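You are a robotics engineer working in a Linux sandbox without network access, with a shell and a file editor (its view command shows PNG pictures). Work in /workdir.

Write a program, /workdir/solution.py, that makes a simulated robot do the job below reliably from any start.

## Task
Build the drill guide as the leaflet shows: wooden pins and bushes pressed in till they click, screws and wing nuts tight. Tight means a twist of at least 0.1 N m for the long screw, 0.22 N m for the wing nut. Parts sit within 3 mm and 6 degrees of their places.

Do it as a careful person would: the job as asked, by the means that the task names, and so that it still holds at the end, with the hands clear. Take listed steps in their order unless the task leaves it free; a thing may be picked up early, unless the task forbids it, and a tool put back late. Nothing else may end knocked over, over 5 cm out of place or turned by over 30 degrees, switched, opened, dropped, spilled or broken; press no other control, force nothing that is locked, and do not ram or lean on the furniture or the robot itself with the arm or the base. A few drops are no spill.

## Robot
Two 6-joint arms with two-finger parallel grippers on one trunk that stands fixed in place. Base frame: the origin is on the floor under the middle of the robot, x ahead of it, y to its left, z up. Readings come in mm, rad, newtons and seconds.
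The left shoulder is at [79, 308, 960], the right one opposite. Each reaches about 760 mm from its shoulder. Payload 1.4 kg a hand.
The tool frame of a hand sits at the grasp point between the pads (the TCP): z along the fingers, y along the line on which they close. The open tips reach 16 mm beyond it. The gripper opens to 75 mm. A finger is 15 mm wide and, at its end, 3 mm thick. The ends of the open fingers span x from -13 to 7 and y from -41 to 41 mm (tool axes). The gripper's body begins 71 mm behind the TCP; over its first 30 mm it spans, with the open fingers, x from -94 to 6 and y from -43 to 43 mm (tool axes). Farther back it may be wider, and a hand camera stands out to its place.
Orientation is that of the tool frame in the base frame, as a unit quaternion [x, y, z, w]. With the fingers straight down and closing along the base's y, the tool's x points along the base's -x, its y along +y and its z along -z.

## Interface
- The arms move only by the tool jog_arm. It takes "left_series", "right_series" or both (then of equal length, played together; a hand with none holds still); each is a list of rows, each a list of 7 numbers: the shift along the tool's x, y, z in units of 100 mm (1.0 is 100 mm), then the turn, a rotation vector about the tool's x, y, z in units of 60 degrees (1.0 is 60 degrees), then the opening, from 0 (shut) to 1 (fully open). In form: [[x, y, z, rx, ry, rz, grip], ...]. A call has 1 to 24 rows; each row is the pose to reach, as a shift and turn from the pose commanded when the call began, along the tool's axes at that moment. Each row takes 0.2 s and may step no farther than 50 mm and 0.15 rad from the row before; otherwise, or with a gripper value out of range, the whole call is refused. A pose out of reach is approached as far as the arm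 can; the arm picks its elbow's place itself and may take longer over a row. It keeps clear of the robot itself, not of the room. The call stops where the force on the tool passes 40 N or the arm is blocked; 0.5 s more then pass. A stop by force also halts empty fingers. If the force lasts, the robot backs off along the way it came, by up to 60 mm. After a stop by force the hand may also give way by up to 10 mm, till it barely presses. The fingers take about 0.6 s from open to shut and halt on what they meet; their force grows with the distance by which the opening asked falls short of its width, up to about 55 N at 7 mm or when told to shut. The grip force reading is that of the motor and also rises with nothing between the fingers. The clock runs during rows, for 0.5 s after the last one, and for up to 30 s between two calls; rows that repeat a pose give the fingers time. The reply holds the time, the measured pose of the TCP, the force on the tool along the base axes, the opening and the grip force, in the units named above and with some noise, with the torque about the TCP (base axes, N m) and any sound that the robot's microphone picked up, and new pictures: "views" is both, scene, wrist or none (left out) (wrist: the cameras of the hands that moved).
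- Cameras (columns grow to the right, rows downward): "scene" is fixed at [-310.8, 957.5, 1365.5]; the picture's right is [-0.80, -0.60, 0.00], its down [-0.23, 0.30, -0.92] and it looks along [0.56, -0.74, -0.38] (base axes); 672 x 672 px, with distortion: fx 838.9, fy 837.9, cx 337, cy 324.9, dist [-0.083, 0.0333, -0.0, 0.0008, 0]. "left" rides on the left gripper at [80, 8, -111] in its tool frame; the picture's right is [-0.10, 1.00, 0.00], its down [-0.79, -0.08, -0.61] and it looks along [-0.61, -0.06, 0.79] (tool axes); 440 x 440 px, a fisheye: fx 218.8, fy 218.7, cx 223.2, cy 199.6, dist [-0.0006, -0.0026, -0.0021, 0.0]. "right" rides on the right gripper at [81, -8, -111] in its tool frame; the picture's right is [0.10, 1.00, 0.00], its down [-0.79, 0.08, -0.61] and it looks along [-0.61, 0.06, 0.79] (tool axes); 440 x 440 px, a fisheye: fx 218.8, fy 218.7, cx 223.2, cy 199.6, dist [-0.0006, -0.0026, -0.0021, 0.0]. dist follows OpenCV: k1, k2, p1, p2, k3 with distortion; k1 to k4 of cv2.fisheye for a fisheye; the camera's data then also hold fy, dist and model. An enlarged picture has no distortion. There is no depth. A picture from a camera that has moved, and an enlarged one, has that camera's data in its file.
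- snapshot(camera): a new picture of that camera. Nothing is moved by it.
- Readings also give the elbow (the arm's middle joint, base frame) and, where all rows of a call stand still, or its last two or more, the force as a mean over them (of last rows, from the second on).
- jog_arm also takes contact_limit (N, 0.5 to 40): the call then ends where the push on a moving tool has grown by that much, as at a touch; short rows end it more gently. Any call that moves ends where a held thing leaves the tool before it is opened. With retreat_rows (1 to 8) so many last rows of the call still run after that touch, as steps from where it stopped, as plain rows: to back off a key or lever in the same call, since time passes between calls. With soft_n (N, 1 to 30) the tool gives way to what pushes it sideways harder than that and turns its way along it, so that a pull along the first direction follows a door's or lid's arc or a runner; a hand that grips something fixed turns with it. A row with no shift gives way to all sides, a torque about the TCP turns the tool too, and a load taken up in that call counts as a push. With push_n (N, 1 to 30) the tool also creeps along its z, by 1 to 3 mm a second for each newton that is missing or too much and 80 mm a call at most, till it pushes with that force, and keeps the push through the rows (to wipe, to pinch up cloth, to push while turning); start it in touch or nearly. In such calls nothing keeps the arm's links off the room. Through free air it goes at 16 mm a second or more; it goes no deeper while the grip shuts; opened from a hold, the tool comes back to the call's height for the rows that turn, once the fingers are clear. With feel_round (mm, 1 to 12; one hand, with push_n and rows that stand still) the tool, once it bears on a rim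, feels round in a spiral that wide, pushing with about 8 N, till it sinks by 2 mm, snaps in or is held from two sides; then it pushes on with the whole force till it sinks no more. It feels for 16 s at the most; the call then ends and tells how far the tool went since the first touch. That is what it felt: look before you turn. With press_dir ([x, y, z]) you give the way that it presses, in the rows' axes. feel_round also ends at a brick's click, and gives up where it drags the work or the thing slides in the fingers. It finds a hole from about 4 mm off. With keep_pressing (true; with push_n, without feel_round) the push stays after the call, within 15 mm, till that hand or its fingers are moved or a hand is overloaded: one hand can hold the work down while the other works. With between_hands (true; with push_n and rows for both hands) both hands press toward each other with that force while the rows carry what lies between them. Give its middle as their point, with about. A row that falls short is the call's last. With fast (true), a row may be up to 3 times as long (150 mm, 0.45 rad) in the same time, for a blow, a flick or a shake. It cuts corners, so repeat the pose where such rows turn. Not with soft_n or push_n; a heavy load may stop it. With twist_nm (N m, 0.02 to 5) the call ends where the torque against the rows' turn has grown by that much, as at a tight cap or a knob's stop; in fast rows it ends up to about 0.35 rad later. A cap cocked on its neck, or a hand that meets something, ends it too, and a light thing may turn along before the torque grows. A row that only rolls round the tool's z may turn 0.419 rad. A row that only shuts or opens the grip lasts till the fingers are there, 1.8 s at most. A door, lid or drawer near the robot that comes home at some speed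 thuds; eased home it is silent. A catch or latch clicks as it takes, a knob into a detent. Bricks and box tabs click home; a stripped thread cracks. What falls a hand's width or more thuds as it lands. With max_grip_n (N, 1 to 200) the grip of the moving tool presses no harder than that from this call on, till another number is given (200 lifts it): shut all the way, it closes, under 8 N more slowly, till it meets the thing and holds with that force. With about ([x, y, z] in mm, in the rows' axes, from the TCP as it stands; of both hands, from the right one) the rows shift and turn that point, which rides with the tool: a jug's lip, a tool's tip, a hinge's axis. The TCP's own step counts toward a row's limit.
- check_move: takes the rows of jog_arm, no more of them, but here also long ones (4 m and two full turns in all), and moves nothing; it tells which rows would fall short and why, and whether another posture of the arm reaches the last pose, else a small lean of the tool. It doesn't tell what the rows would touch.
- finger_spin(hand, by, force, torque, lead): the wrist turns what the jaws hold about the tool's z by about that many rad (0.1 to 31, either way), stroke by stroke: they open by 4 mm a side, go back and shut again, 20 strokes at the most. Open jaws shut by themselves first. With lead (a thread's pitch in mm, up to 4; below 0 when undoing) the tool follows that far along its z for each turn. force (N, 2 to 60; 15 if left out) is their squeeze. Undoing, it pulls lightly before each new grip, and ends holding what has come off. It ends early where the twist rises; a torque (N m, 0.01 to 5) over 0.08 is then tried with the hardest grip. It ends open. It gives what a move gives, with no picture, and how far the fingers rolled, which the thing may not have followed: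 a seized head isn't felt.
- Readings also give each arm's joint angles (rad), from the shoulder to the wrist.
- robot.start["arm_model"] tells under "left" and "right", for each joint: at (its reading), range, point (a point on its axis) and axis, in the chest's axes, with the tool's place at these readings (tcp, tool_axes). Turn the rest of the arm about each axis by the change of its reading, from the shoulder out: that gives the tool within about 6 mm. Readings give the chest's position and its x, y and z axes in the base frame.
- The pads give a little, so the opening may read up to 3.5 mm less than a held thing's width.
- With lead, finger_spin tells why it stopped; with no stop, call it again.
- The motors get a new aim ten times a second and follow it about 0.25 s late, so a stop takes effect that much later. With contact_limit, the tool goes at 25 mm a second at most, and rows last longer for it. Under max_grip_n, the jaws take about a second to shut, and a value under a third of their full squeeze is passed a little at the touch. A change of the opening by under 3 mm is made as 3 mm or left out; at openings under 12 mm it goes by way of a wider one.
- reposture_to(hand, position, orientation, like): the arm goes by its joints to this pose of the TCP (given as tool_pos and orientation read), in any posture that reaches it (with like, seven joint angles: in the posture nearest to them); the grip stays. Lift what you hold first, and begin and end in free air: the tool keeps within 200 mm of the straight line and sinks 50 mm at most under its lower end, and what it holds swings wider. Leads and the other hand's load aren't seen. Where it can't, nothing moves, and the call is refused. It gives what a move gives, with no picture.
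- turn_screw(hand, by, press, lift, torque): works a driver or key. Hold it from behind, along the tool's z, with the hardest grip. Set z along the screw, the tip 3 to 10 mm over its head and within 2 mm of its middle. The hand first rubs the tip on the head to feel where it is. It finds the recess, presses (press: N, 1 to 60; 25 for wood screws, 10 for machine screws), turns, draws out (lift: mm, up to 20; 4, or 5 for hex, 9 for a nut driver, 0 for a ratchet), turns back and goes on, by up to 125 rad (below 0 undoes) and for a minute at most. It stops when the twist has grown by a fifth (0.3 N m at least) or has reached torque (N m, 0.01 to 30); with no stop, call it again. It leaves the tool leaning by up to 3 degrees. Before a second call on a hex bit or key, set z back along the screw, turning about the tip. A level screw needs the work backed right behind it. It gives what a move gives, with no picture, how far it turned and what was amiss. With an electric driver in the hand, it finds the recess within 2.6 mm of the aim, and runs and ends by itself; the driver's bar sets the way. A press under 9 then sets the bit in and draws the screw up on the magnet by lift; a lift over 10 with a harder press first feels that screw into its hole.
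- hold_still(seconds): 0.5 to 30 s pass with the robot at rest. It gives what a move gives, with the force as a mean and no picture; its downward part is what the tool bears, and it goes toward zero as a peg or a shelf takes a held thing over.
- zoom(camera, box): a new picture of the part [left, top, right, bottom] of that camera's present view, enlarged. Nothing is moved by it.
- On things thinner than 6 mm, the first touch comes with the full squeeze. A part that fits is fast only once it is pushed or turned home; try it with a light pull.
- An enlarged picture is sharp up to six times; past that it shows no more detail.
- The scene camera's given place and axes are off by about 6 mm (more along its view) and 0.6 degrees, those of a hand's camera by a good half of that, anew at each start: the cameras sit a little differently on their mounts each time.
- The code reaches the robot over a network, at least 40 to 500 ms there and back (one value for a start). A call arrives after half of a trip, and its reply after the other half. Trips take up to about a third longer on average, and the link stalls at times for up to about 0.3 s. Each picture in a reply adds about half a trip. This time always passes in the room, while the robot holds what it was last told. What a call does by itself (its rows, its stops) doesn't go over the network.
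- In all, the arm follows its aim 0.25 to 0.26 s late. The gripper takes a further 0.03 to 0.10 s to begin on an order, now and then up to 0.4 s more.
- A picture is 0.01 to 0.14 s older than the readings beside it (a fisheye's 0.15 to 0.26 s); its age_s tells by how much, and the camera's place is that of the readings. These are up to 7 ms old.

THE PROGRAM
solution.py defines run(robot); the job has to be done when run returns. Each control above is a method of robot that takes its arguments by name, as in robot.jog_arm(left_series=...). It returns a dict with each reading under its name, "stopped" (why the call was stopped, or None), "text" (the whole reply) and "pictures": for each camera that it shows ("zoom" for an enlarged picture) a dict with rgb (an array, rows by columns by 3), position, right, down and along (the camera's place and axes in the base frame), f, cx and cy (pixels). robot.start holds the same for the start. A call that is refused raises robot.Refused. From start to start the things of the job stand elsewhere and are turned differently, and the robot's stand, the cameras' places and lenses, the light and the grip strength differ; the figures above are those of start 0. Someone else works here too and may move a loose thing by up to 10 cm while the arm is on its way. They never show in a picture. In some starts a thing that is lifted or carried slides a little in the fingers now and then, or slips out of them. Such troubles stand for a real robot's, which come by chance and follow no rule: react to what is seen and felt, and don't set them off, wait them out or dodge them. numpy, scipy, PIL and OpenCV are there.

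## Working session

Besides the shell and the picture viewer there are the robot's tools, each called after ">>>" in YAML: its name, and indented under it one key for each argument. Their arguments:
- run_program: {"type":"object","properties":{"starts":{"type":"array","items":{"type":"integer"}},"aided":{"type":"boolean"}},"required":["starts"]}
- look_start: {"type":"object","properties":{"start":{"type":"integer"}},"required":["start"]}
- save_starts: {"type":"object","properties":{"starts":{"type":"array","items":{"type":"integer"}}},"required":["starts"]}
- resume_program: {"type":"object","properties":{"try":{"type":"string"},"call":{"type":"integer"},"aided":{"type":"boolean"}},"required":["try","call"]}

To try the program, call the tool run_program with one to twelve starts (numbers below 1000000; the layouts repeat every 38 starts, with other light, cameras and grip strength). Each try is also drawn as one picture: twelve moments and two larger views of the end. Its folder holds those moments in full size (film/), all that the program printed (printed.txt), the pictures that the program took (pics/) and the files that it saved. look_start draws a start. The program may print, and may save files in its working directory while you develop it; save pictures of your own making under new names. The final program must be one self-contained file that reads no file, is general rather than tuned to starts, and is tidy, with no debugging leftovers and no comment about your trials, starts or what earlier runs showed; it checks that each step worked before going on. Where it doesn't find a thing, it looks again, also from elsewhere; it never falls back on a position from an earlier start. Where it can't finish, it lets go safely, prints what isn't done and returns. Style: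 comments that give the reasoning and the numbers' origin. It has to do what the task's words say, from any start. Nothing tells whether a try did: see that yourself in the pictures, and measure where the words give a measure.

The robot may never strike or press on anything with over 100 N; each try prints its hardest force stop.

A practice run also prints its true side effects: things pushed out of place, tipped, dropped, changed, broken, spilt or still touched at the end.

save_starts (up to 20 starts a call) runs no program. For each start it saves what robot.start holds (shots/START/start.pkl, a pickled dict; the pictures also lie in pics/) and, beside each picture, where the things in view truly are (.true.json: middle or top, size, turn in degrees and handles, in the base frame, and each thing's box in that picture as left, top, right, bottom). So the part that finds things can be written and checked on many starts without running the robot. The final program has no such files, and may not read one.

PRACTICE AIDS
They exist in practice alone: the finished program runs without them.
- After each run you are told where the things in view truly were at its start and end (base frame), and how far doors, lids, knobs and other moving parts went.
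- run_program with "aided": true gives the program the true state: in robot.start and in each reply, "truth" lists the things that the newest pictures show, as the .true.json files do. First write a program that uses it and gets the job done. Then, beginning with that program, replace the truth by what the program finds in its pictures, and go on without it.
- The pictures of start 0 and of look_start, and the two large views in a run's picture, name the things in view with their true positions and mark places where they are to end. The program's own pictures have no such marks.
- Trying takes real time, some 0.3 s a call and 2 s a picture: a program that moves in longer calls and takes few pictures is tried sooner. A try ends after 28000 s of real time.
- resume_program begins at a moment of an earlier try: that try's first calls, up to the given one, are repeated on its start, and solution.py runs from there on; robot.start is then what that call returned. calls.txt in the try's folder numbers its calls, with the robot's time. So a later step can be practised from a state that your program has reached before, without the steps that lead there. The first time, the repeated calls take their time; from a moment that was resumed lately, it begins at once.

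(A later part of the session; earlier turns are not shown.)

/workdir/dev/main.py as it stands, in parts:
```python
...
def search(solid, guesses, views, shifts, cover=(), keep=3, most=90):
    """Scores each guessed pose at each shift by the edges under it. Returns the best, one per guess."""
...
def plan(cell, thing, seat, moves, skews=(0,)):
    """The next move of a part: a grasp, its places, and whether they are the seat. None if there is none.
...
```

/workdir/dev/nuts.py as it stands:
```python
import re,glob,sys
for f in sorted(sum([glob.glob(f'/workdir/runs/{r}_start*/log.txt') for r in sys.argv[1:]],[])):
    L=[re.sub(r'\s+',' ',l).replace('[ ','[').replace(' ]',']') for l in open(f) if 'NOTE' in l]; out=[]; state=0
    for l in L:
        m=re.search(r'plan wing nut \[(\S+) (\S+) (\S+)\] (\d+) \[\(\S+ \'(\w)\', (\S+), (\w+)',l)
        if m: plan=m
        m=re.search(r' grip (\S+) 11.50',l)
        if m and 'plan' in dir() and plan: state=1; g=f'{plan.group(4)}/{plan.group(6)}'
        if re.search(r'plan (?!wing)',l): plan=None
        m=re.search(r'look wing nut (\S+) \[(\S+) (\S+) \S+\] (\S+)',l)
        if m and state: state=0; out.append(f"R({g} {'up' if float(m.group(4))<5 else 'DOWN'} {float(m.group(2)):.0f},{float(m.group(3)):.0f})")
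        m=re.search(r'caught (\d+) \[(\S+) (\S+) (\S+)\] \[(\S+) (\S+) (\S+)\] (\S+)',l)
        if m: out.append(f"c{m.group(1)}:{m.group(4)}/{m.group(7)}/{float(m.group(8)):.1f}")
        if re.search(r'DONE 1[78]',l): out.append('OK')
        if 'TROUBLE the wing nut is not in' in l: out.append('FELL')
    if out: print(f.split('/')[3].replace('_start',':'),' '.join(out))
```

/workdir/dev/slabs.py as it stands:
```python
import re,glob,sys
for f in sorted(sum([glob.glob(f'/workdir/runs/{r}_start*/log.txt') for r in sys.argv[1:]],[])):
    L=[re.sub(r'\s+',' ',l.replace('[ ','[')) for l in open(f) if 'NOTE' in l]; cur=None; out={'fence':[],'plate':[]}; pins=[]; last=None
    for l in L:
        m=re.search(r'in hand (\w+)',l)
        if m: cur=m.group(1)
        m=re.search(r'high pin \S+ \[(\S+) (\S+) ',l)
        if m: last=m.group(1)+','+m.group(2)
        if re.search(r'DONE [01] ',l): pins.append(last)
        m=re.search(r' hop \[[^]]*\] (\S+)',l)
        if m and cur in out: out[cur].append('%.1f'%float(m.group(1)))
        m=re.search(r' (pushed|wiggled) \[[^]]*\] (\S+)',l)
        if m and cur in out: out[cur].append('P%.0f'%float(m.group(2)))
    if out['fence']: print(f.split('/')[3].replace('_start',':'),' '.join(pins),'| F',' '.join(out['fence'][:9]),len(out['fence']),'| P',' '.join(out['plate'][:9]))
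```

```bash
cd /workdir && cat dev/notes.sh dev/edit.py dev/pack.py dev/times.py; ls runs | tail -30; W=170 dev/notes.sh 082_start24 283 520 'lower|work' | head -70
```

```text
#!/bin/bash
# notes.sh RUN FROM TO [exclude-regex]: the notes between two call numbers
grep NOTE /workdir/runs/$1/log.txt | sed 's/  NOTE //; s/np.float64//g; s/  */ /g; s/\[ /[/g; s/ \]/]/g' | awk -v a=$2 -v b=$3 '{n=substr($1,2)+0; if(n>=a&&n<=b)print}' | grep -Ev "^\[[0-9]+\] (${4:-lower|push }|stock)" | cut -c1-${W:-170}
def cut(f,a,b,new):
    f='/workdir/src/'+f; s=open(f).read(); i=s.index(a); j=s.index(b,i) if b else len(s); open(f,'w').write(s[:i]+new+s[j:])
def sub(f,a,b):
    f='/workdir/src/'+f; s=open(f).read(); assert s.count(a)==1,(f,a,s.count(a)); open(f,'w').write(s.replace(a,b))
"""solution.py for practice: the program with its notes, in one file"""
import sys
cap=int(sys.argv[1])
ex=open('/workdir/dev/ex.py').read().replace("sys.path.insert(0,'/workdir/dev')","pass")
rec=open('/workdir/dev/rec.py').read()
parts=[('main',open('/workdir/dev/main.py').read()),('rec',rec),('dbg',open('/workdir/dev/dbg.py').read()),('ex',ex)]
out="import sys,types,time\nPARTS=%r\n"%parts+'''for name,text in PARTS:
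    m=types.ModuleType(name); sys.modules[name]=m; exec(compile(text,name+'.py','exec'),m.__dict__)
import ex,main
def run(robot):
    t0=time.time(); plain=ex.note
    def note(*what):
        try: plain(*what)
        except Exception as e: print('note failed',what[:1],repr(e))
        if time.time()-t0>%d and what[0]!='END': raise ex.Enough
    main.note=note
    try: ex.whole(robot)
    except ex.Enough: print('CAP')
'''%cap
open('/workdir/solution.py','w').write(out)
import sys,os,re,glob
for run in sys.argv[1:]:
    d='/workdir/runs/'+run; L=open(d+'/log.txt').read(); t0=os.path.getmtime(d+'/s-1.pk'); last=(t0,0,0); out=[]
    for m in re.finditer(r'\[(\d+)\] DONE (\d+) .*? t=(\d+)',L):
        t=os.path.getmtime(f'{d}/s{m[2]}.pk'); out.append(f'{m[2]}:{t-last[0]:.0f}/{int(m[3])-last[1]}/{int(m[1])-last[2]}'); last=(t,int(m[3]),int(m[1]))
    print(run,' '.join(out),'total %.0f min'%((os.path.getmtime(d+'/log.txt')-t0)/60))
076_start3
077_start3
078_start44
078_start51
079_start0
080_start1
081_start14
081_start16
081_start17
081_start18
081_start2
081_start4
081_start41
081_start44
081_start47
081_start49
081_start5
081_start51
082_start20
082_start21
082_start22
082_start23
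082_start24
082_start25
082_start26
082_start27
082_start28
082_start29
082_start30
082_start31
[283] high pin 0.91 [-0.5 -0.1 -1.7] #35
[283] DONE 1 pin t=555 cpu=82
[283] plan fence [454.8 -112.1 752.] 0 [(0.0, 'r', 15, True)]
[285] look fence 0.77 [0.4 0.9 -0.3] -0.03 #36
[291] grip 29.60 30 [0.4 0.3 1.2] [-0.1 -0.2 0.]
[294] in hand fence 0.80 [0.2 0.5 -0.8] [-0.1 0. 0.1] #37
[303] hop [-0.4 -0.2 -1.9] 0.26 [0. 0. 0.] [0.5 0.2 -0.]
[305] in hand fence 0.85 [0. 0.3 0.] [-0.1 0.2 -0.] #39
[313] hop [0.4 0.9 -1.3] -0.25 [0.4 1.2 0.] [0.2 0.1 -0.]
[315] in hand fence 0.86 [0.1 0.1 0.1] [-0.1 0.2 -0.1] #41
[322] hop [-0. -1.9 0.3] -1.38 [0. -2. 0.] [0.2 -0.1 -0.]
[324] in hand fence 0.85 [0. 0.1 -0.] [-0.1 0.2 -0.] #43
[335] hop [0.1 -2.2 -1.9] 0.58 [0. -2.4 0.] [0.2 -0. 0.]
[337] in hand fence 0.86 [0.1 -0. 0.] [-0.1 0.1 -0.] #45
[345] hop [0.4 0.7 -0.7] -0.39 [1.2 0. 0.] [0.2 0.1 0.]
[347] in hand fence 0.86 [0. -0.1 0.] [-0.1 0.1 -0.] #47
[355] hop [3.4 1.1 -0.6] -0.60 [1.6 -0.8 0.] [-0.3 0.5 0.]
[358] in hand fence 0.84 [0. 0. -0.1] [0.1 0.1 0.] #49
[368] hop [-1.5 -1.8 -1.8] 0.43 [0. 0. 0.] [0.8 1.6 0.]
[370] in hand fence 0.84 [0. -0. -0.] [-0.1 0.1 -0.] #51
[377] hop [1.5 -1.3 -1.3] 0.37 [1.6 -0.8 0.] [-0.1 0.5 0.]
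[379] in hand fence 0.84 [0. -0. 0.] [0. 0.1 0.] #53
[389] hop [-1.5 1.6 -1.1] -0.14 [-0.8 2.8 0.] [-0.2 0.2 0.]
[391] in hand fence 0.83 [0. -0. 0.1] [0.1 0.1 -0.] #55
[401] hop [0.5 3.9 -2.3] 0.56 [0.4 3.2 0.] [-0.6 -0.5 0.]
[403] in hand fence 0.85 [0.1 0.1 0.2] [0.2 0.2 -0.1] #57
[413] hop [-0.2 3.5 -1.] -0.17 [-0.8 2.8 0.] [-0.5 -0.1 0.]
[415] in hand fence 0.84 [0.1 -0.1 -0.] [0.1 0.2 -0.] #59
[423] hop [-1.4 0.1 -0.] -1.11 [-2. -0.4 -0.] [-0.1 0.4 0.]
[426] in hand fence 0.83 [0. -0. 0.] [-0. 0.2 0.] #61
[436] hop [-0.2 -0.4 -0.8] -0.50 [0. 0. 0.] [0.2 0.7 0.]
[438] in hand fence 0.83 [0.1 0. 0.1] [0. 0.3 -0.] #63
[446] hop [-0.4 -3.4 -0.5] -0.78 [0.4 -3.2 0.] [0.1 0.4 0.]
[448] in hand fence 0.83 [0. -0.2 0.1] [-0.1 0.1 0.] #65
[457] hop [2.2 -3. -1.4] 0.42 [1.2 -2.8 0.] [-0.4 0.3 0.]
[459] in hand fence 0.86 [-0. 0.1 -0.2] [-0. 0. 0.] #67
[470] hop [0.5 -2.2 -1.6] 0.09 [0.4 -2.8 0.] [0.2 0.2 0.]
[472] in hand fence 0.82 [0. -0. -0.] [0.1 0.1 -0.] #69
[481] hop [2. 0.2 -1.8] 0.42 [2. 0.8 0.] [0.3 0.5 0.]
[483] in hand fence 0.83 [0.1 -0.1 0.2] [-0. 0.1 -0.] #71
[493] hop [0.6 2.5 -1.6] 0.56 [1.6 2.4 0.] [0.3 0.2 0.]
[494] TROUBLE the fence does not go in
[497] in hand fence 0.76 [-0. -0.4 0.7] [0.5 -0.1 0.1] #73
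[505] plan fence [456.3 -111. 752.7] 0 [(1.2, 'r', 15, True)]
[507] look fence 0.77 [-0.5 -0.1 -0.2] 179.75 #74
[513] grip 29.60 30 [0.6 1.2 0.2] [-0.1 -0.3 0.3]
[516] in hand fence 0.85 [0.1 0.4 -1.3] [-0.2 0.1 -0.1] #75
```

```bash
cd /workdir && OMP_NUM_THREADS=1 python dev/slabs.py 082 2>&1 | cut -c1-220 | head -60; OMP_NUM_THREADS=1 python dev/nuts.py 082 2>&1 | cut -c1-220 | head -60
```

```text
082:20 -0.4,-0.1 0.,-0. | F 1.5 -0.8 32.4 P32 4 | P 10.4 P10
082:21 -0.,-0.1 0.,0.1 | F 32.4 P32 2 | P 11.8 P12
082:22 0.2,0.3 -0.1,0.1 | F 31.7 P32 2 | P 11.4 P12
082:23 0.3,0.1 -0.1,-0. | F -0.0 0.5 -0.5 1.0 -0.5 0.0 -0.2 1.0 -0.1 69 | P 11.4 P12
082:24 -0.1,-0.2 -0.5,-0.1 | F 0.3 -0.2 -1.4 0.6 -0.4 -0.6 0.4 0.4 -0.1 212 | P 
082:25 -0.3,0.2 -0.1,-0. | F 32.8 P33 2 | P 13.1 P13
082:26 -0.2,0.2 -0.2,0.3 | F 32.5 P32 2 | P 10.8 P11
082:27 -0.2,0. -0.,-0.2 | F 31.6 P31 2 | P 10.3 P10
082:28 -0.,-0. 0.2,-0.1 | F 32.9 P33 2 | P -1.2 10.6 P10
082:29 -0.4,0. -0.1,0. | F 1.2 0.6 -1.0 -0.0 -0.3 0.8 -0.7 -1.1 -0.0 20 | P 10.9 P11
082:30 -0.2,0.1 -0.2,-0.2 | F -0.6 0.8 1.8 0.5 2.1 30.4 P31 7 | P 11.8 P13
082:31 -0.2,0.3 -0.4,-0.1 | F -2.1 -3.6 1.9 -0.2 0.2 0.2 0.1 -0.7 1.5 14 | P 13.5 P13
082:20 R(91/39 up -5,-2) c24:-1.8/1.7/-4.8 OK R(90/27 up -2,3) c24:-2.8/1./-2.2 OK
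082:21 R(90/-9 DOWN -1,11) R(89/-3 up -2,0) c11:-1./1.7/-1.6 OK
082:25 R(90/-9 up -0,3) c12:-0.9/3.9/-0.1 FELL c12:-2.4/1./-0.9 OK
082:26 R(90/42 up -2,-2) c24:-2.3/1.5/-5.0 OK R(90/39 up -1,0) c24:-2.5/0.9/-5.2 OK
082:27 R(90/-9 up -2,-5) c24:-2.5/0.9/-2.3 OK R(90/-9 DOWN 11,-6)
082:28 R(90/39 up -3,-4) c24:-2.8/0.9/-2.4 OK c24:-2./0.7/0.0
082:29 R(90/3 DOWN 10,5) R(90/15 DOWN 6,-8) R(116/21 DOWN 13,6) R(117/48 up -7,3) c24:-2./0.8/-4.9 OK R(90/-9 up -1,2) c24:-2./0.9/-5.0 OK
082:30 R(90/9 up -3,2) c24:-2.3/1.2/-1.8 OK c24:-2.8/1.2/-3.5 OK
```

```bash
cd /workdir && cat dev/rec.py | head -60; cat dev/dry.py | head -80; cat build.py; grep -n "TILTS\|balanced" src/*
```

```text
"""dev-only proxy: counts calls, keeps truth, saves state"""
import pickle,os,sys,time
import numpy as np
class Rec:
    def __init__(s,robot,n0=0):
        s.r=robot; s.start=robot.start; s.Refused=robot.Refused; s.n=n0; s.time=0; s.truth=list(robot.start.get('truth') or []); s.log=open('log.txt','a')
    def __getattr__(s,name):
        if name.startswith('__'): raise AttributeError(name)
        f=getattr(s.r,name)
        def call(**kw):
            r=f(**kw); s.n+=1; s.time=r.get('time') or s.time
            if r.get('truth'): s.truth+=r['truth']; s.last_truth=r['truth']
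            h='left' if 'left_series' in kw or kw.get('hand')=='left' or kw.get('camera')=='left' else 'right'
            if name not in('snapshot','zoom'):
                opt={k:v for k,v in kw.items() if 'series' not in k}; rows=kw.get(h+'_series',[])
                extra={k:v for k,v in r.items() if not k.startswith(('left_','right_','chest')) and k not in('text','pictures','time','truth') and v is not None}
                s.log.write(f"{s.n} {name} {h[0]} n={len(rows)} {np.round(np.array(rows[-1])*[100,100,100,60,60,60,75],1).tolist() if rows else ''} {opt} -> t={r.get('time')} p={r.get(h+'_tool_pos')} F={r.get(h+'_contact_force')} T={r.get(h+'_ft_torque')} w={r.get(h+'_gripper_width')}/{r.get(h+'_grasp_force')} {extra}\n")
            else: s.log.write(f"{s.n} {name} {h[0]}\n")
            s.log.flush(); return r
        return call
    def __getstate__(s): return {'n':s.n}
    def __setstate__(s,d): s.__dict__.update(d)
def save(obj,name): pickle.dump(obj,open(name,'wb'))
"""offline dry run of the planner with ideal moves"""
import sys; sys.path.insert(0,'/workdir/dev')
from ex import *
def fake(cell):
    for a in cell.arms: a.here=cell.home(a); a.opening=75
    Arm.pose=lambda a:a.here
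    Arm.width=lambda a:a.opening if not a.held else a.span
    def follow(a,poses,**k): a.here=poses[-1]
    Arm.follow=follow
    main.look_at=lambda *a:True
    def take(cell,thing,g):
        a=g.arm; a.opening=g.opening; cell.travel(a,shifted(g.pose,HOVER*Z)); a.held,a.hold,a.span,a.taken_from=thing,g.hold,g.width,thing.pose; a.opening=0; a.here=shifted(g.pose,28*Z); return True
    def put_down(cell,a,target,opening):
        t=a.held; cell.travel(a,shifted(target@inverse(a.hold),10*Z)); a.held=None; a.opening=opening; a.here=shifted(a.here,12*Z)
        print('    move',t.kind,t.middle.round(),round(tilt_of(t.pose)),'->',place(target,t.solid.middle).round(),round(tilt_of(target)),a.name[0]); t.pose=target
        if t.kind in RIGHTS_ITSELF and 0.1<tilt_of(t.pose)<35: t.pose=let_down(cell,t.kind,swung(t.pose,t.pose[:3,3],unit(np.cross(t.pose[:3,2],Z))*np.radians(tilt_of(t.pose))),t)
    def pull(cell,stud,shift):
        b=cell.board; start=place(b.pose,stud); a,T=reach_for(cell,start,10*Z,22,onward=shift); a.opening=22; cell.travel(a,shifted(T,30*Z))
        cell.move(b,towed(b.pose,stud,start+shift)); a.here=shifted(T,shift+22*Z)
        print('    pull',stud[1],shift.round(),a.name[0],round(lean_of(T)),'slack %.2f'%a.slack(T),'->',b.pose[:2,3].round(),round(np.degrees(heading(b.pose[:3,0]))))
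    main.take,main.put_down,main.pull=take,put_down,pull
if __name__=='__main__':
  full=sys.argv[1]=='full'; STATE['quiet']=() if full else ('plan',)
  for s in sys.argv[2:]:
    cell=unpickle(f'/workdir/runs/014_start{s}/found3.pk')['cell']; fake(cell); t0=time.time()
    print('START',s,'feet',cell.left.base().round(),'excess %.0f'%beyond_reach(cell,cell.board.pose),'goal',work_place(cell)[:2,3],'%.0f'%beyond_reach(cell,work_place(cell)))
    try:
        for i,seat in enumerate(SEATS):
            if i in (0,4): bring_board(cell); cell.lane=[]; print('  board',cell.board.pose[:2,3].round(),'excess %.0f'%beyond_reach(cell,cell.board.pose),'%.0fs'%(time.time()-t0))
            if not full and i>=4: break
            t=next_part(cell,seat)
            if full or i in(2,3):
                a,target=deliver(cell,t,seat); cell.travel(a,shifted(target@inverse(a.hold),(seat.travel+14)*Z)); a.held=None; a.opening=a.span+12
            else: target=seat.poses(cell)[0]
            t.pose,t.seat=target,seat
            if full and seat.kind=='wing nut': print('    stroke',len(stroke_for(cell,t,place(target,5*Z),48,180,np.array([-1.0,0,17]))[1])*STEP)
            if full and seat.kind=='screw': print('    stroke',len(stroke_for(cell,t,place(target,38*Z),20,160)[1])*STEP)
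        print('  OK %.0fs'%(time.time()-t0))
    except Trouble as e: print('  TROUBLE',e)
import glob,sys
src=''.join(open(f).read() for f in sorted(glob.glob('/workdir/src/[0-9]*.py')))
open('/workdir/dev/main.py','w').write(src.rstrip()+'\n')
src/60_parts.py:7:TILTS = {
src/60_parts.py:49:    for tilt in TILTS[kind]:
src/60_parts.py:129:        balanced = kind == "wing nut" and abs(T[2, 1]) < 0.15 and tilt_of(T) > 75  # level wings are rare
src/60_parts.py:130:        doubt = 0.08 * inside + 0.12 * unpropped + 0.03 * max(abs(height) / max(-ray[2], 0.6) - 6, 0) + 0.04 * balanced
```

```bash
cd /workdir && for s in 23 29 31 30; do echo == $s; grep -E "NOTE.*(hop|DONE [123] |TROUBLE|work fence|grip)" runs/082_start$s/log.txt | sed 's/  NOTE //; s/  */ /g' | awk '/DONE 1 /{f=1} /DONE 2 /{print; f=0} f' | tail -12 | cut -c1-130; done
```

```text
== 23
[1011] work fence 0.73 [-0. 0.5 0. ] -0.13 #172
[1019] hop [-0.1 3.5 0.2] -1.54 [-0.4 3.2 0. ] [-0. -0.2 0. ]
[1021] work fence 0.71 [-0.2 -0.1 0. ] -0.14 #174
[1032] hop [ 0.9 -3.1 -4.5] 3.55 [ 0. -2.8 0. ] [0.2 0. 0. ]
[1040] work fence 0.75 [-1.1 0.5 0. ] -0.15 #178
[1048] hop [-2. 2.6 1.2] -2.30 [-1.2 2. 0. ] [ 0.7 -0.2 0. ]
[1050] work fence 0.81 [ 1.3 -0.5 0. ] -0.25 #180
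[1057] hop [1.4 2.4 0.2] -1.49 [2. 0.4 0. ] [0.2 0.2 0. ]
[1059] work fence 0.80 [ 0.2 -0.4 0. ] -0.24 #182
[1072] hop [ 0.9 -2.5 -32. ] 30.79 [ 2. -0.4 0. ] [-0.1 1.4 0. ]
[1079] work fence 0.76 [ 0.5 -0.5 0. ] -0.24 #184
[1079] DONE 2 fence t=1808 cpu=93
== 29
[526] hop [ 1.5 1.2 -2.7] 1.31 [1.6 3.2 0. ] [-0. 0.7 0. ]
[528] work fence 0.64 [-0.2 -0.2 0. ] -0.83 #118
[529] work fence 0.65 [-0.1 -0.1 0. ] -0.83 #120
[537] hop [ 1.4 -2.5 0.2] -1.33 [ 1.2 -3.2 0. ] [-0. -0.5 0. ]
[538] TROUBLE the fence does not go in
[563] grip 29.60 30 [ 0.4 -0.2 0.9] [-0.2 -0.3 0.3]
[566] work fence 0.62 [1.3 1.8 0. ] -0.66 #125
[567] work fence 0.64 [-0.1 0.2 0. ] -0.63 #127
[580] hop [ -0.9 1.1 -32.1] 30.80 [0. 0. 0.] [ 0.4 -0.3 -0. ]
[586] work fence 0.63 [-1.3 -0.7 0. ] -0.84 #129
[587] work fence 0.65 [ 0.4 -0.3 0. ] -0.81 #131
[587] DONE 2 fence t=848 cpu=79
== 31
[542] hop [ 0.9 -3.1 -2.7] 1.49 [-0.4 -3.2 -0. ] [ 1.2 -0. 0. ]
[544] work fence 0.77 [0.2 0.5 0. ] -0.63 #93
[554] hop [-0.3 2.1 -1.4] 0.37 [0. 2.8 0. ] [2. 0. 0.]
[556] work fence 0.79 [-0.1 -0.3 0. ] -0.67 #95
[565] hop [-0.8 4.5 -1.9] 0.80 [0.4 3.2 0. ] [ 1.8 -0.4 0. ]
[567] work fence 0.84 [ 0.3 -0.6 0. ] -0.60 #97
[575] hop [ 0.7 1.8 -1.8] 0.61 [0.8 2.4 0. ] [1.1 0.4 0. ]
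[578] work fence 0.82 [ 0. -0.2 0. ] -0.60 #99
[593] hop [ -0.5 0. -33.2] 32.66 [0. 0. 0.] [1.1 0.1 0. ]
[598] work fence 0.63 [-2.3 2.3 0. ] -0.64 #101
[599] work fence 0.68 [ 0.1 -0.8 0. ] -0.54 #103
[599] DONE 2 fence t=1060 cpu=87
== 30
[349] hop [-0.2 3.5 -2. ] 0.82 [0. 1.6 0. ] [ 0.3 0.1 -0. ]
[351] work fence 0.73 [ 0.1 -0.6 0. ] -0.38 #51
[361] hop [-1.1 -0.2 -3.1] 1.77 [ 0. -1.2 0. ] [ 0.2 1.3 -0. ]
[363] work fence 0.76 [0.2 0.9 0. ] -0.20 #53
[371] hop [-0.1 -0.5 -1.5] 0.54 [ 0. -0.8 0. ] [-0.5 1.9 -0. ]
[373] work fence 0.74 [-0.4 -1.1 0. ] -0.29 #55
[384] hop [ 1.3 -3. -3.3] 2.12 [ 0. -1.6 0. ] [-0.6 2. -0. ]
[386] work fence 0.76 [-0.2 0. 0. ] -0.19 #57
[401] hop [ 0.4 1.3 -31.8] 30.40 [-0.4 -0.4 -0. ] [ 0.2 1.2 -0. ]
[408] work fence 0.64 [ 1.1 -4.1 0. ] -0.50 #59
[409] work fence 0.66 [0. 0.6 0. ] -0.36 #61
[409] DONE 2 fence t=657 cpu=75
```

```bash
cd /workdir && cat dev/nuts.py; for b in 081 080 079 078 077 076 075 074 073 072 071 070; do OMP_NUM_THREADS=1 python dev/nuts.py $b 2>&1 | cut -c1-220; done | head -40
```

```text
import re,glob,sys
for f in sorted(sum([glob.glob(f'/workdir/runs/{r}_start*/log.txt') for r in sys.argv[1:]],[])):
    L=[re.sub(r'\s+',' ',l).replace('[ ','[').replace(' ]',']') for l in open(f) if 'NOTE' in l]; out=[]; state=0
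    for l in L:
        m=re.search(r'plan wing nut \[(\S+) (\S+) (\S+)\] (\d+) \[\(\S+ \'(\w)\', (\S+), (\w+)',l)
        if m: plan=m
        m=re.search(r' grip (\S+) 11.50',l)
        if m and 'plan' in dir() and plan: state=1; g=f'{plan.group(4)}/{plan.group(6)}'
        if re.search(r'plan (?!wing)',l): plan=None
        m=re.search(r'look wing nut (\S+) \[(\S+) (\S+) \S+\] (\S+)',l)
        if m and state: state=0; out.append(f"R({g} {'up' if float(m.group(4))<5 else 'DOWN'} {float(m.group(2)):.0f},{float(m.group(3)):.0f})")
        m=re.search(r'caught (\d+) \[(\S+) (\S+) (\S+)\] \[(\S+) (\S+) (\S+)\] (\S+)',l)
        if m: out.append(f"c{m.group(1)}:{m.group(4)}/{m.group(7)}/{float(m.group(8)):.1f}")
        if re.search(r'DONE 1[78]',l): out.append('OK')
        if 'TROUBLE the wing nut is not in' in l: out.append('FELL')
    if out: print(f.split('/')[3].replace('_start',':'),' '.join(out))
081:14 R(90/-21 DOWN -8,-1) R(90/33 up -3,-0) c24:-2.1/1.9/2.0 R(90/9 up -2,1) c4:0.6/7.6/-1.8 c3:-0.2/8.2/-1.9 c4:0./0.7/-4.1
081:16 R(89/-21 up -5,2) c19:-2.8/2.1/0.0 OK R(89/21 DOWN -2,0) R(89/48 up -1,0) c24:-3./1.5/-4.8 OK
081:17 R(90/21 up -5,1) c24:-2.2/0.8/-2.9 OK R(90/54 up -2,2) c24:-2.7/0.9/-1.5 OK
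081:4 R(90/42 up -3,2) c24:-2.2/1.7/-3.9 OK R(90/39 up -1,-0) c24:-2.9/0.7/0.1 OK
081:41 R(90/51 DOWN -0,1) R(91/51 DOWN 0,-1) R(90/51 DOWN -0,-0) R(90/15 DOWN -1,-1) R(90/15 DOWN 1,0)
081:44 R(90/27 up 1,-3) c24:-3./1.3/-5.0 OK R(89/-30 up -3,-5) c24:-2.3/1.3/-4.2 OK
081:49 R(90/9 up 1,-3) c24:-2.5/1.5/-6.2 OK R(90/9 up -3,4) c24:-2./0.8/-4.2 OK
074:1 R(90/54 DOWN 2,-2) R(90/27 DOWN -5,-2) R(91/39 DOWN -8,2) R(91/45 DOWN -4,3) R(91/54 DOWN -0,6) R(91/54 DOWN -1,-2) R(90/9 DOWN -3,2) R(90/9 DOWN -2,3) R(90/9 DOWN -0,2)
074:10 R(90/39 up -0,0) c24:-1.7/1./-3.5 OK R(90/33 up -1,7) c24:-0.5/4.2/-2.2 c24:-1.8/0.6/-3.7 OK
074:11 R(90/9 up -1,-6) c24:-2.4/1.3/-5.6 OK R(90/9 up -6,1) c24:-1.9/0.4/-3.2
074:15 R(89/27 DOWN -1,2) R(91/54 DOWN -0,2) R(92/54 up 3,-4) c22:-2.9/1.7/-3.3 OK
074:19 R(90/21 DOWN 2,-2) R(90/-9 DOWN -8,-8) R(117/15 DOWN 0,1) R(90/-9 DOWN -0,1) R(91/-9 DOWN 0,-3) R(91/-9 DOWN -1,-1) R(91/-21 DOWN -0,-1) R(91/-27 DOWN 1,4) R(90/39 up -0,4) c24:-2.6/0.7/-4.6
074:6 R(89/-9 DOWN -1,-3) R(91/9 DOWN -4,0) R(90/-9 DOWN -1,-0) R(90/54 DOWN -1,2) R(91/54 DOWN -0,2) R(90/54 up -0,-0) c24:-0.9/4.8/-0.7 c24:-1.1/1./-6.9
074:7 R(90/45 up -2,-2) c24:-3.1/1./2.4 OK R(91/54 up -2,1) c24:-1.6/1.5/-2.0
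074:9 R(90/21 up -2,-1) c24:-2.4/1./-3.0 OK R(90/-9 up -6,3) c24:-1.8/0.9/-3.2
072:0 R(90/39 up -5,2) c20:-2.2/1.1/-6.0 OK R(90/-9 up -1,4) c24:-1.7/1.1/-1.5 OK
```

```bash
cd /workdir && grep -n "plan wing nut" runs/082_start29/log.txt | cut -c1-200; grep -n "plan wing nut" runs/082_start26/log.txt | cut -c1-200
```

```text
3221:  NOTE [1857] plan wing nut [ 418.4 -353.6  749.9] 90 [(9.3, 'r', 15, False)]
3226:  NOTE [1860] plan wing nut [ 418.6 -353.2  750.7] 90 [(9.7, 'r', 3, False)]
3270:  NOTE [1889] plan wing nut [455.9 -74.3 772.3] 0 [(0.0, 'l', 15, True)]
3277:  NOTE [1894] plan wing nut [466.3 -69.3 769.8] 90 [(24.7, 'l', 57, True), (12.5, 'l', 27, False)]
3281:  NOTE [1896] plan wing nut [473.7 -63.4 770.8] 90 [(12.9, 'l', 15, False)]
3328:  NOTE [1925] plan wing nut [ 453.1 -199.1  772.3] 0 [(0.0, 'l', 15, True)]
3333:  NOTE [1928] plan wing nut [ 459.2 -207.4  774. ] 60 [(12.4, 'l', 51, True), (18.4, 'r', 21, False)]
3337:  NOTE [1930] plan wing nut [ 457.  -205.4  774. ] 59 [(12.3, 'l', 51, True), (18.4, 'r', 21, False)]
3341:  NOTE [1932] plan wing nut [ 461.9 -214.7  769. ] 116 [(17.7, 'r', 21, False), (19.9, 'r', 21, False)]
3384:  NOTE [1959] plan wing nut [455.5 -70.8 772.3] 0 [(0.0, 'l', 15, True)]
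3391:  NOTE [1964] plan wing nut [468.2 -65.2 773.9] 60 [(12.4, 'l', 51, True), (23.9, 'l', 45, False)]
3396:  NOTE [1967] plan wing nut [479.1 -63.7 769. ] 116 [(25.4, 'l', 54, False), (28.2, 'l', 54, False)]
3402:  NOTE [1970] plan wing nut [480.4 -67.  768.9] 117 []
3403:  NOTE [1970] plan wing nut [480.4 -67.  768.9] 117 [(17.3, 'l', 48, False), (20.3, 'l', 48, False)]
3435:  NOTE [1992] plan wing nut [454.5 -79.1 772.3] 0 [(0.0, 'l', 15, True)]
3440:  NOTE [1995] plan wing nut [447.1 -75.9 772.3] 0 [(0.0, 'l', 15, True)]
3689:  NOTE [2157] plan wing nut [ 459.8 -465.6  749.9] 90 [(8.9, 'r', 15, False)]
3694:  NOTE [2160] plan wing nut [ 460.4 -465.9  749.9] 90 [(9.1, 'r', -9, False)]
3731:  NOTE [2183] plan wing nut [ 535.9 -474.4  752.5] 0 [(0.0, 'r', 15, True)]
2401:  NOTE [1474] plan wing nut [ 413.2 -332.4  749.9] 90 [(33.6, 'r', 42, True), (9.8, 'r', 15, False)]
2405:  NOTE [1476] plan wing nut [ 414.9 -332.6  749.9] 90 [(31.9, 'r', 42, True), (9.7, 'r', 3, False)]
2446:  NOTE [1503] plan wing nut [462.2 123.4 752.5] 0 [(0.0, 'l', 15, True)]
2666:  NOTE [1656] plan wing nut [ 520.  -492.9  749.9] 90 [(9.4, 'r', 27, False)]
2673:  NOTE [1661] plan wing nut [ 518.9 -492.1  750.6] 90 [(9.7, 'r', 39, False)]
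2712:  NOTE [1686] plan wing nut [ 488.7 -502.6  752.5] 0 [(0.0, 'r', 15, True)]
```

```bash
cd /workdir && cat > dev/nuts2.py <<'E'
import re,glob,sys
for f in sorted(sum([glob.glob(f'/workdir/runs/{r}_start*/log.txt') for r in sys.argv[1:]],[])):
    L=[re.sub(r'\s+',' ',l).replace('[ ','[').replace(' ]',']') for l in open(f) if 'NOTE' in l]; state=0; plan=None
    for l in L:
        m=re.search(r'\[(\d+)\] plan wing nut \[(\S+) (\S+) (\S+)\] (\d+) (\[.*\])',l)
        if m:
            if state==1: dest=m.group(2,3,4); state=2
            else: plan=m
        if re.search(r'plan (?!wing)',l): plan=None
        m=re.search(r' grip (\S+) 11.50 (\[.*?\])',l)
        if m and plan and 7<float(m[1])<13:
            state=1; o=min(eval(plan[6])); g=f'call {plan[1]} tilt {plan[5]} {o[1]} lean {o[2]} off {m[2]}'; hand=''; low=''
        m=re.search(r'in hand wing nut (\S+ \[.*?\] \[.*?\] #\d+)',l)
        if m and state==1: hand=m[1]
        m=re.search(r'lower (\[.*?\] \S+)',l)
        if m and state==1: low=m[1]
        m=re.search(r'look wing nut (\S+) \[(\S+) (\S+) \S+\] (\S+)',l)
        if m and state==2: state=0; print(f.split('/')[3].replace('_start',':'),g,'| hand',hand,'| low',low,'| to',*dest,'up' if float(m[4])<5 else 'DOWN',m[4],m[2],m[3])
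E
python dev/nuts2.py 082 081 | cut -c1-230
```

```text
081:14 call 1639 tilt 90 r lean 27 off [0.4 0. 0.6] | hand 0.84 [5.9 -0.1 -3.3] [0.2 0.3 0.2] #215 | low [-1.6 1.1 1.2] 3.60 | to 416.5 -476.8 750. DOWN 90.13 -8. -0.9
081:14 call 1666 tilt 90 r lean 33 off [-0.2 0. -0.2] | hand 0.75 [2. -0.8 -0.7] [-0.3 -0.7 0.5] #218 | low [-2.3 0.5 1.3] 2.40 | to 415.6 -473.4 752.5 up 0.00 -3.1 -0.5
081:14 call 1756 tilt 90 r lean 9 off [0.1 0.1 0.3] | hand 0.80 [1.6 -2.4 -0.6] [-0.2 0.8 0.4] #232 | low [-0.1 0.6 1.8] 2.30 | to 416.5 -498.2 752.5 up 0.00 -1.9 0.8
081:16 call 1559 tilt 89 r lean -9 off [-0.5 -0.8 0.4] | hand 0.77 [4. -0.5 -1.3] [0.5 -0.3 1.8] #277 | low [-1.6 1.2 2.6] 2.30 | to 440.8 -499.6 752.5 up 0.00 -5.1 1.7
081:16 call 1744 tilt 89 r lean 21 off [0.5 -0.5 0.1] | hand 0.68 [1.2 0.4 -1.4] [2. -0.4 -6.1] #329 | low [-3.6 2. 1.7] 4.40 | to 443.5 -504.6 749.9 DOWN 89.17 -2. 0.4
081:16 call 1770 tilt 89 r lean 27 off [0.6 0.2 0.2] | hand 0.85 [0.1 -2.3 -0.] [-0.6 -0.4 0.4] #332 | low [-2.1 1. 3.7] 2.30 | to 489.3 -502.6 752.5 up 0.00 -1.3 0.
081:17 call 1195 tilt 90 r lean 21 off [-0.5 -0.7 0.1] | hand 0.82 [3.7 0.4 -1.1] [-0.5 1.3 1.1] #224 | low [-0. -0.4 1.7] 3.30 | to 468.7 -91.4 773.6 up 0.00 -5.4 1.
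081:17 call 1368 tilt 90 r lean 27 off [0.4 -1. -0.6] | hand 0.82 [1.1 -1.5 -0.8] [-0.1 1.9 -0.7] #271 | low [-0.1 0.4 2.1] 3.20 | to 563.5 -498.8 752.5 up 0.00 -1.8 2.1
081:4 call 1126 tilt 90 r lean -9 off [-1.2 0.6 0.1] | hand 0.75 [1.3 -0.9 -0.6] [-0.4 1.3 1.2] #215 | low [0.1 0.5 2.1] 2.50 | to 437.9 -174.3 752.5 up 0.00 -3. 2.3
081:4 call 1309 tilt 90 r lean 39 off [-0.3 -0.6 -0.3] | hand 0.72 [4.3 -0.6 -1.1] [0.1 -0.6 -0.] #264 | low [-0.8 0.5 2.4] 2.30 | to 588.4 -474.2 752.5 up 0.00 -1.2 -0.
081:44 call 1281 tilt 90 r lean 27 off [0. -0.8 -0.2] | hand 0.77 [4.5 0.7 -0.7] [0.4 0.7 1.1] #224 | low [-2.3 -0.4 1.] 2.80 | to 446.3 -277.3 752.5 up 0.00 1. -3.
081:44 call 1519 tilt 89 r lean 39 off [1.8 -0.9 0.6] | hand 0.88 [3.1 2.9 -0.8] [-0.8 0.7 1.6] #271 | low [-0.1 -0.2 0.9] 3.00 | to 441. -180.5 752.5 up 0.00 -3.1 -4.7
081:49 call 1327 tilt 90 r lean 9 off [-1.4 -0.4 -0.2] | hand 0.87 [0.3 3.6 -1.1] [0.5 -1.8 1.1] #244 | low [-1.7 -2.2 5.2] 4.10 | to 460.4 -43.5 774.1 up 0.00 1.2 -2.9
081:49 call 1509 tilt 90 r lean 9 off [0.2 -0.1 -0.2] | hand 0.69 [4. -2.1 -1.3] [-0.5 1.1 2.4] #298 | low [-1.8 0.2 2.7] 2.30 | to 442.3 -497.3 752.5 up 0.00 -2.9 3.9
082:20 call 1576 tilt 91 r lean 39 off [-0.4 0.6 0.5] | hand 0.84 [5.2 1.9 -1.5] [0.1 -0.8 -0.5] #277 | low [0.7 0.2 2.1] 2.40 | to 414.5 -54.1 773.3 up 0.00 -4.7 -1.5
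082:20 call 1759 tilt 90 r lean 27 off [-1. -0.6 0.7] | hand 0.73 [1.6 -2.6 -1.2] [-1.1 -0.9 -1.5] #335 | low [1.2 -0.2 2.9] 2.40 | to 539.2 -499. 752.5 up 0.00 -2.1 2.7
082:21 call 1294 tilt 90 r lean -9 off [0.3 0.1 0.7] | hand 0.79 [0.5 2.2 -0.5] [0.5 0.2 -0.7] #228 | low [-0.4 -1.7 1.6] 3.70 | to 414.2 71.4 752.5 DOWN 59.35 -0.7 11.
082:21 call 1425 tilt 89 r lean -3 off [0.1 0.1 -0.6] | hand 0.83 [0.8 -1.2 -0.4] [-0.1 -0.4 0.3] #238 | low [-0.4 -0.3 1.2] 2.30 | to 462.5 -47.3 752.5 up 0.00 -1.8 0.4
082:25 call 1742 tilt 90 r lean -9 off [-0.2 0.8 1.3] | hand 0.78 [0.7 -2.8 -1.2] [0.1 -0.3 0.9] #277 | low [-0.4 1.3 4.6] 2.40 | to 539.9 -475.3 752.5 up 0.00 -0.4 3.1
082:26 call 1476 tilt 90 r lean 3 off [-0.4 -0.4 0.8] | hand 0.53 [1. 2.2 -0.4] [-0.2 -0.7 -0.4] #243 | low [-0.6 -0.5 2.9] 2.40 | to 462.2 123.4 752.5 up 0.00 -2.4 -2.4
082:26 call 1661 tilt 90 r lean 39 off [0.8 -0.2 1.] | hand 0.80 [0.6 -0.8 -0.1] [-1.2 0.5 2.5] #284 | low [-0.6 0.3 3.1] 3.00 | to 488.7 -502.6 752.5 up 0.00 -0.6 0.4
082:27 call 1552 tilt 90 r lean -9 off [0.1 -0.2 0.1] | hand 0.87 [-0.9 3.7 -1.4] [0.8 -0.5 2.1] #275 | low [-1.3 -1.8 3.5] 2.60 | to 414.5 97.7 752.5 up 0.00 -2.1 -4.7
082:27 call 1735 tilt 90 r lean -9 off [-0.3 -0.1 0.9] | hand 0.84 [1.4 1. -0.2] [0.1 -1. 0.8] #336 | low [-2. 0.3 2.5] 2.40 | to 589.9 -500.4 752.5 DOWN 60.34 11.1 -5.9
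082:28 call 1614 tilt 90 r lean 39 off [0.1 0.3 -0.6] | hand 0.80 [1.7 2. -0.6] [-0. -0.4 -0.7] #276 | low [-1.6 -0.7 2.2] 2.30 | to 436.9 98.9 752.5 up 0.00 -2.6 -3.5
082:29 call 1860 tilt 90 r lean 3 off [-0.2 -0.8 1.3] | hand 0.89 [0. 4.8 -0.9] [-0.7 0. 1.5] #365 | low [-2.1 -1.9 4.2] 2.30 | to 455.9 -74.3 772.3 DOWN 89.51 10.5 5.
082:29 call 1896 tilt 90 l lean 15 off [-0.6 -0.4 -0.3] | hand 0.82 [-0. -1.3 -0.5] [0.3 -0.3 0.5] #369 | low [-1.7 1.9 3.] 2.30 | to 453.1 -199.1 772.3 DOWN 59.56 6.1 -8.3
082:29 call 1932 tilt 116 r lean 21 off [0.5 -0.2 0.8] | hand 0.87 [-0.4 1.7 -0.] [-1. -0.5 -1.5] #374 | low [-1.2 -4. 5.2] 5.30 | to 455.5 -70.8 772.3 DOWN 60.34 12.7 5.5
082:29 call 1970 tilt 117 l lean 48 off [0.3 0.5 0.3] | hand 0.73 [3. -1.9 -0.1] [-1.3 0.7 3.5] #379 | low [-0. 0.6 -0.5] 3.90 | to 454.5 -79.1 772.3 up 0.00 -7.4 3.2
082:29 call 2160 tilt 90 r lean -9 off [-0.2 -0.4 0.4] | hand 0.76 [2.6 -0.7 -0.8] [0.2 -0.6 0.7] #441 | low [0.4 1.2 3.2] 3.30 | to 535.9 -474.4 752.5 up 0.00 -0.9 1.7
082:30 call 1456 tilt 90 r lean 9 off [0.5 -0.3 0.4] | hand 0.85 [3.9 1.7 -1.2] [-0.6 1.1 1.6] #252 | low [-1.3 -1.4 4.3] 6.40 | to 470.5 -177.4 774.2 up 0.00 -2.9 2.5
```

```bash
cd /workdir && grep -E "TROUBLE|SAY" runs/082_start31/log.txt | cut -c1-150; echo; grep -E "TROUBLE|SAY" runs/082_start22/log.txt | cut -c1-150; echo;  grep -E "TROUBLE|SAY" runs/082_start27/log.txt | cut -c1-150; echo; grep -E "TROUBLE|SAY" runs/082_start25/log.txt | cut -c1-150; echo; grep -E "TROUBLE|SAY" runs/082_start21/log.txt | cut -c1-150; grep -h calibrated runs/082*/log.txt | cut -c1-150
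```

```text
  NOTE [917] TROUBLE the screw does not go in
  NOTE [1553] TROUBLE the red bush is not where it was seen
  NOTE [1654] TROUBLE the red bush is nowhere to be seen
  NOTE [1738] TROUBLE no red bush is to be seen
  NOTE [1824] TROUBLE no red bush is to be seen
  NOTE [1907] TROUBLE no red bush is to be seen
  NOTE [1993] TROUBLE no red bush is to be seen
  NOTE [2078] TROUBLE no red bush is to be seen
  NOTE [2164] TROUBLE no red bush is to be seen
  NOTE [2251] TROUBLE no red bush is to be seen
  NOTE [2336] TROUBLE no red bush is to be seen
  NOTE [2422] TROUBLE no red bush is to be seen

  NOTE [114] TROUBLE the board is not where it was seen
  NOTE [149] TROUBLE the board is not where it was seen
  NOTE [173] TROUBLE the board is not where it was seen
  NOTE [197] TROUBLE the board is not where it was seen
  NOTE [221] TROUBLE the board is not where it was seen
  NOTE [245] TROUBLE the board is not where it was seen
  NOTE [269] TROUBLE the board is not where it was seen
  NOTE [293] TROUBLE the board is not where it was seen
  NOTE [317] TROUBLE the board is not where it was seen
  NOTE [341] TROUBLE the board is not where it was seen
  NOTE [365] TROUBLE the board is not where it was seen
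  NOTE [389] TROUBLE the board is not where it was seen
  NOTE [613] TROUBLE the board is not where it was seen
  NOTE [657] TROUBLE the board is not where it was seen
  NOTE [702] TROUBLE the board is not where it was seen
  NOTE [750] TROUBLE the board is not where it was seen
  NOTE [793] TROUBLE the board is not where it was seen
  NOTE [817] TROUBLE the board is not where it was seen
  NOTE [841] TROUBLE the board is not where it was seen
  NOTE [865] TROUBLE the board is not where it was seen
  NOTE [889] TROUBLE the board is not where it was seen
  NOTE [913] TROUBLE the board is not where it was seen
  NOTE [937] TROUBLE the board is not where it was seen
  NOTE [961] TROUBLE the board is not where it was seen
  NOTE [983] TROUBLE the screw is not where it was seen
  NOTE [1141] TROUBLE the screw is not home
  NOTE [1209] TROUBLE the screw is not where it was seen
  NOTE [1314] TROUBLE the screw is nowhere to be seen
  NOTE [1392] TROUBLE no screw is to be seen
  NOTE [1473] TROUBLE no screw is to be seen
  NOTE [1577] TROUBLE the screw is not where it was seen
  NOTE [1672] TROUBLE the screw is nowhere to be seen
  NOTE [1761] TROUBLE the screw is not where it was seen
  NOTE [1865] TROUBLE the screw is nowhere to be seen
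  NOTE [1944] TROUBLE no screw is to be seen
  NOTE [2022] TROUBLE no screw is to be seen
  NOTE [2102] TROUBLE no screw is to be seen
  NOTE [2197] TROUBLE the screw is not where it was seen
  NOTE [2199] SAY Not done: screw, blue bush, red bush, blue bush, red bush, blue bush, red bush, blue bush, stop block, stop block, washer, washer, w

  NOTE [300] TROUBLE the pin is not home
  NOTE [322] TROUBLE the pin is not home
  NOTE [970] TROUBLE the blue bush could not be taken
  NOTE [1356] TROUBLE the left arm was stopped: a pose was out of reach
  NOTE [1764] TROUBLE the wing nut is not where it was seen
  NOTE [1811] TROUBLE the wing nut could not be taken
  NOTE [1846] TROUBLE the wing nut could not be taken
  NOTE [1881] TROUBLE the wing nut could not be taken
  NOTE [1916] TROUBLE the wing nut could not be taken
  NOTE [1952] TROUBLE the wing nut could not be taken
  NOTE [1987] TROUBLE the wing nut could not be taken
  NOTE [2022] TROUBLE the wing nut could not be taken
  NOTE [2057] TROUBLE the wing nut could not be taken
  NOTE [2092] TROUBLE the wing nut could not be taken

  NOTE [293] TROUBLE the pin is not home
  NOTE [300] TROUBLE the pin does not show in its seat
  NOTE [583] TROUBLE the screw is not where it was seen
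  NOTE [688] TROUBLE the screw is nowhere to be seen
  NOTE [791] TROUBLE the screw has slipped out of the fingers
  NOTE [1825] TROUBLE the wing nut is not in its seat
  NOTE [1929] TROUBLE the wing nut is nowhere to be seen
  NOTE [2242] TROUBLE no wing nut is to be seen
  NOTE [2325] TROUBLE no wing nut is to be seen
  NOTE [2408] TROUBLE no wing nut is to be seen
  NOTE [2493] TROUBLE no wing nut is to be seen
  NOTE [2578] TROUBLE no wing nut is to be seen
  NOTE [2662] TROUBLE no wing nut is to be seen
  NOTE [2743] TROUBLE no wing nut is to be seen
  NOTE [2824] TROUBLE no wing nut is to be seen
  NOTE [2908] TROUBLE no wing nut is to be seen
  NOTE [2990] TROUBLE no wing nut is to be seen

  NOTE [1321] TROUBLE the wing nut is not where it was seen
  NOTE [1421] TROUBLE the wing nut is nowhere to be seen
  NOTE [1685] TROUBLE no wing nut is to be seen
  NOTE [1767] TROUBLE no wing nut is to be seen
  NOTE [1849] TROUBLE no wing nut is to be seen
  NOTE [1931] TROUBLE no wing nut is to be seen
  NOTE [2012] TROUBLE no wing nut is to be seen
  NOTE [2092] TROUBLE no wing nut is to be seen
  NOTE [2173] TROUBLE no wing nut is to be seen
  NOTE [2252] TROUBLE no wing nut is to be seen
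  NOTE [2333] TROUBLE no wing nut is to be seen
  NOTE [2413] TROUBLE no wing nut is to be seen
  NOTE [2488] TROUBLE no wing nut is to be seen
  NOTE [2566] TROUBLE no wing nut is to be seen
  NOTE [2567] SAY Not done: wing nut, index pin.
  NOTE [93] calibrated 0.42 [   7.2 -102.    -8.2] [-13.4 -98.2  -1.6] [np.float64(0.76), np.float64(0.66), np.float64(0.71)]
  NOTE [87] calibrated 0.45 [105.1  -2.4  -4.6] [106.6   3.2  -3.2] [np.float64(0.78), np.float64(0.67), np.float64(0.69)]
  NOTE [86] calibrated 0.71 [  48.1 -151.6   -2.5] [   0.  -114.    -3.1] [np.float64(0.5), np.float64(0.42), np.float64(0.5)]
  NOTE [87] calibrated 0.44 [102.1 -50.9  -3.4] [105.7 -50.6  -0.4] [np.float64(0.77), np.float64(0.66), np.float64(0.69)]
  NOTE [95] calibrated 0.55 [47.5 -0.7 -0.4] [69.7 -0.4 -7. ] [np.float64(0.72), np.float64(0.56), np.float64(0.65)]
  NOTE [93] calibrated 0.46 [  7.6 -51.1  -3.1] [ 12.8 -52.7  -5.6] [np.float64(0.74), np.float64(0.62), np.float64(0.72)]
  NOTE [93] calibrated 0.49 [-40.  -50.3 -10.3] [-59.3 -49.2  -2.2] [np.float64(0.76), np.float64(0.64), np.float64(0.64)]
  NOTE [93] calibrated 0.47 [  54.2 -103.1   -1.9] [ 42.3 -95.4  -1.1] [np.float64(0.75), np.float64(0.66), np.float64(0.73)]
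  NOTE [92] calibrated 0.49 [  5.9 -99.9  -4.5] [ -11.  -103.    -2.9] [np.float64(0.7), np.float64(0.63), np.float64(0.63)]
  NOTE [86] calibrated 0.48 [  45.3 -150.8   -4.2] [  31.7 -150.4   -0.2] [np.float64(0.7), np.float64(0.61), np.float64(0.67)]
  NOTE [93] calibrated 0.49 [  62.7 -104.6   -8.5] [  41.  -100.9    0.9] [np.float64(0.75), np.float64(0.63), np.float64(0.71)]
  NOTE [93] calibrated 0.48 [-42.5 -47.1  -0.7] [-64.  -50.4  -0.7] [np.float64(0.73), np.float64(0.6), np.float64(0.67)]
```

```bash
cd /workdir; for r in 079_start0 080_start1 078_start44 082_start20 082_start26 082_start29 082_start30 082_start28 081_start4 081_start17; do ls runs/$r/s-1.pk >/dev/null 2>&1 && python dev/times.py $r 2>&1 | tail -1 | cut -c1-420; done; ls runs | awk -F_ '{print $1}' | sort | uniq -c | tail -22 | tr '\n' ' '
```

```text
078_start44 0:181/288/149 1:295/134/88 2:114/48/34 3:96/48/33 4:2282/736/454 5:1943/679/449 6:124/93/61 7:123/67/53 8:124/72/55 9:205/147/94 10:131/70/52 11:215/149/81 12:197/132/88 13:114/63/47 14:124/107/64 15:132/74/57 16:63/58/42 total 110 min
082_start20 0:847/666/374 1:290/106/71 2:145/70/54 3:87/40/32 4:1297/311/140 5:1146/374/174 6:109/81/61 7:124/83/57 8:123/74/58 9:114/81/61 10:132/77/66 11:167/99/69 12:182/127/84 13:340/131/115 14:135/55/42 15:180/77/65 16:99/60/51 17:795/312/185 18:764/306/184 19:73/52/36 total 119 min
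082_start26 0:984/780/376 1:235/74/47 2:83/55/32 3:109/49/32 4:1565/429/187 5:1198/377/165 6:132/81/53 7:130/79/54 8:135/96/59 9:229/162/95 10:132/78/54 11:142/98/54 12:166/115/69 13:134/73/48 14:86/66/44 15:152/82/58 16:86/69/47 17:910/356/182 18:919/342/171 19:79/57/35 total 127 min
082_start29 0:567/442/256 1:230/72/56 2:762/334/275 3:102/43/36 4:1325/388/195 5:1392/504/297 6:159/88/73 7:102/62/52 8:108/68/54 9:147/85/71 10:107/66/51 11:123/87/60 12:137/93/64 13:148/105/71 14:105/63/47 15:126/66/51 16:308/155/148 17:1227/558/300 18:817/302/186 19:63/53/37 total 134 min
082_start30 0:511/412/235 1:307/115/77 2:278/130/97 3:80/47/34 4:1291/364/180 5:1116/378/182 6:123/70/53 7:101/70/55 8:121/72/60 9:156/95/78 10:125/87/57 11:127/89/59 12:138/94/62 13:202/140/83 14:115/66/51 15:143/59/45 16:112/59/48 17:877/305/174 18:917/344/202 19:89/53/38 total 116 min
082_start28 0:945/804/377 1:216/114/60 2:77/50/30 3:170/77/47 4:2072/579/273 5:1378/399/166 6:137/93/56 7:145/85/53 8:153/93/57 9:135/94/53 10:194/136/71 11:195/114/64 12:220/157/84 13:201/91/59 14:126/68/42 15:231/105/69 16:170/79/51 17:1014/355/168 total 136 min
081_start4 0:202/292/153 1:238/79/48 2:73/54/35 3:103/51/38 4:195/81/56 5:294/169/102 6:146/77/58 7:148/79/70 8:107/76/55 9:120/94/61 10:155/101/71 11:138/89/60 12:158/121/84 13:187/85/66 14:127/96/66 15:132/75/62 16:82/50/39 17:785/307/181 18:801/305/172 19:96/59/39 total 72 min
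081_start17 0:267/370/163 1:412/181/109 2:135/56/34 3:93/53/30 4:301/166/77 5:284/214/95 6:157/102/63 7:143/84/55 8:162/109/60 9:212/113/76 10:185/124/72 11:205/132/77 12:185/154/76 13:274/98/65 14:113/71/39 15:154/83/55 16:133/75/49 17:891/358/173 18:886/344/167 19:159/121/64 total 89 min
      1 061       1 062       1 063       1 064       1 065       1 066       1 067       1 068       1 069       1 070       1 071       6 072      12 073      12 074       1 075       1 076       1 077       2 078       1 079       1 080      12 081      12 082 
```

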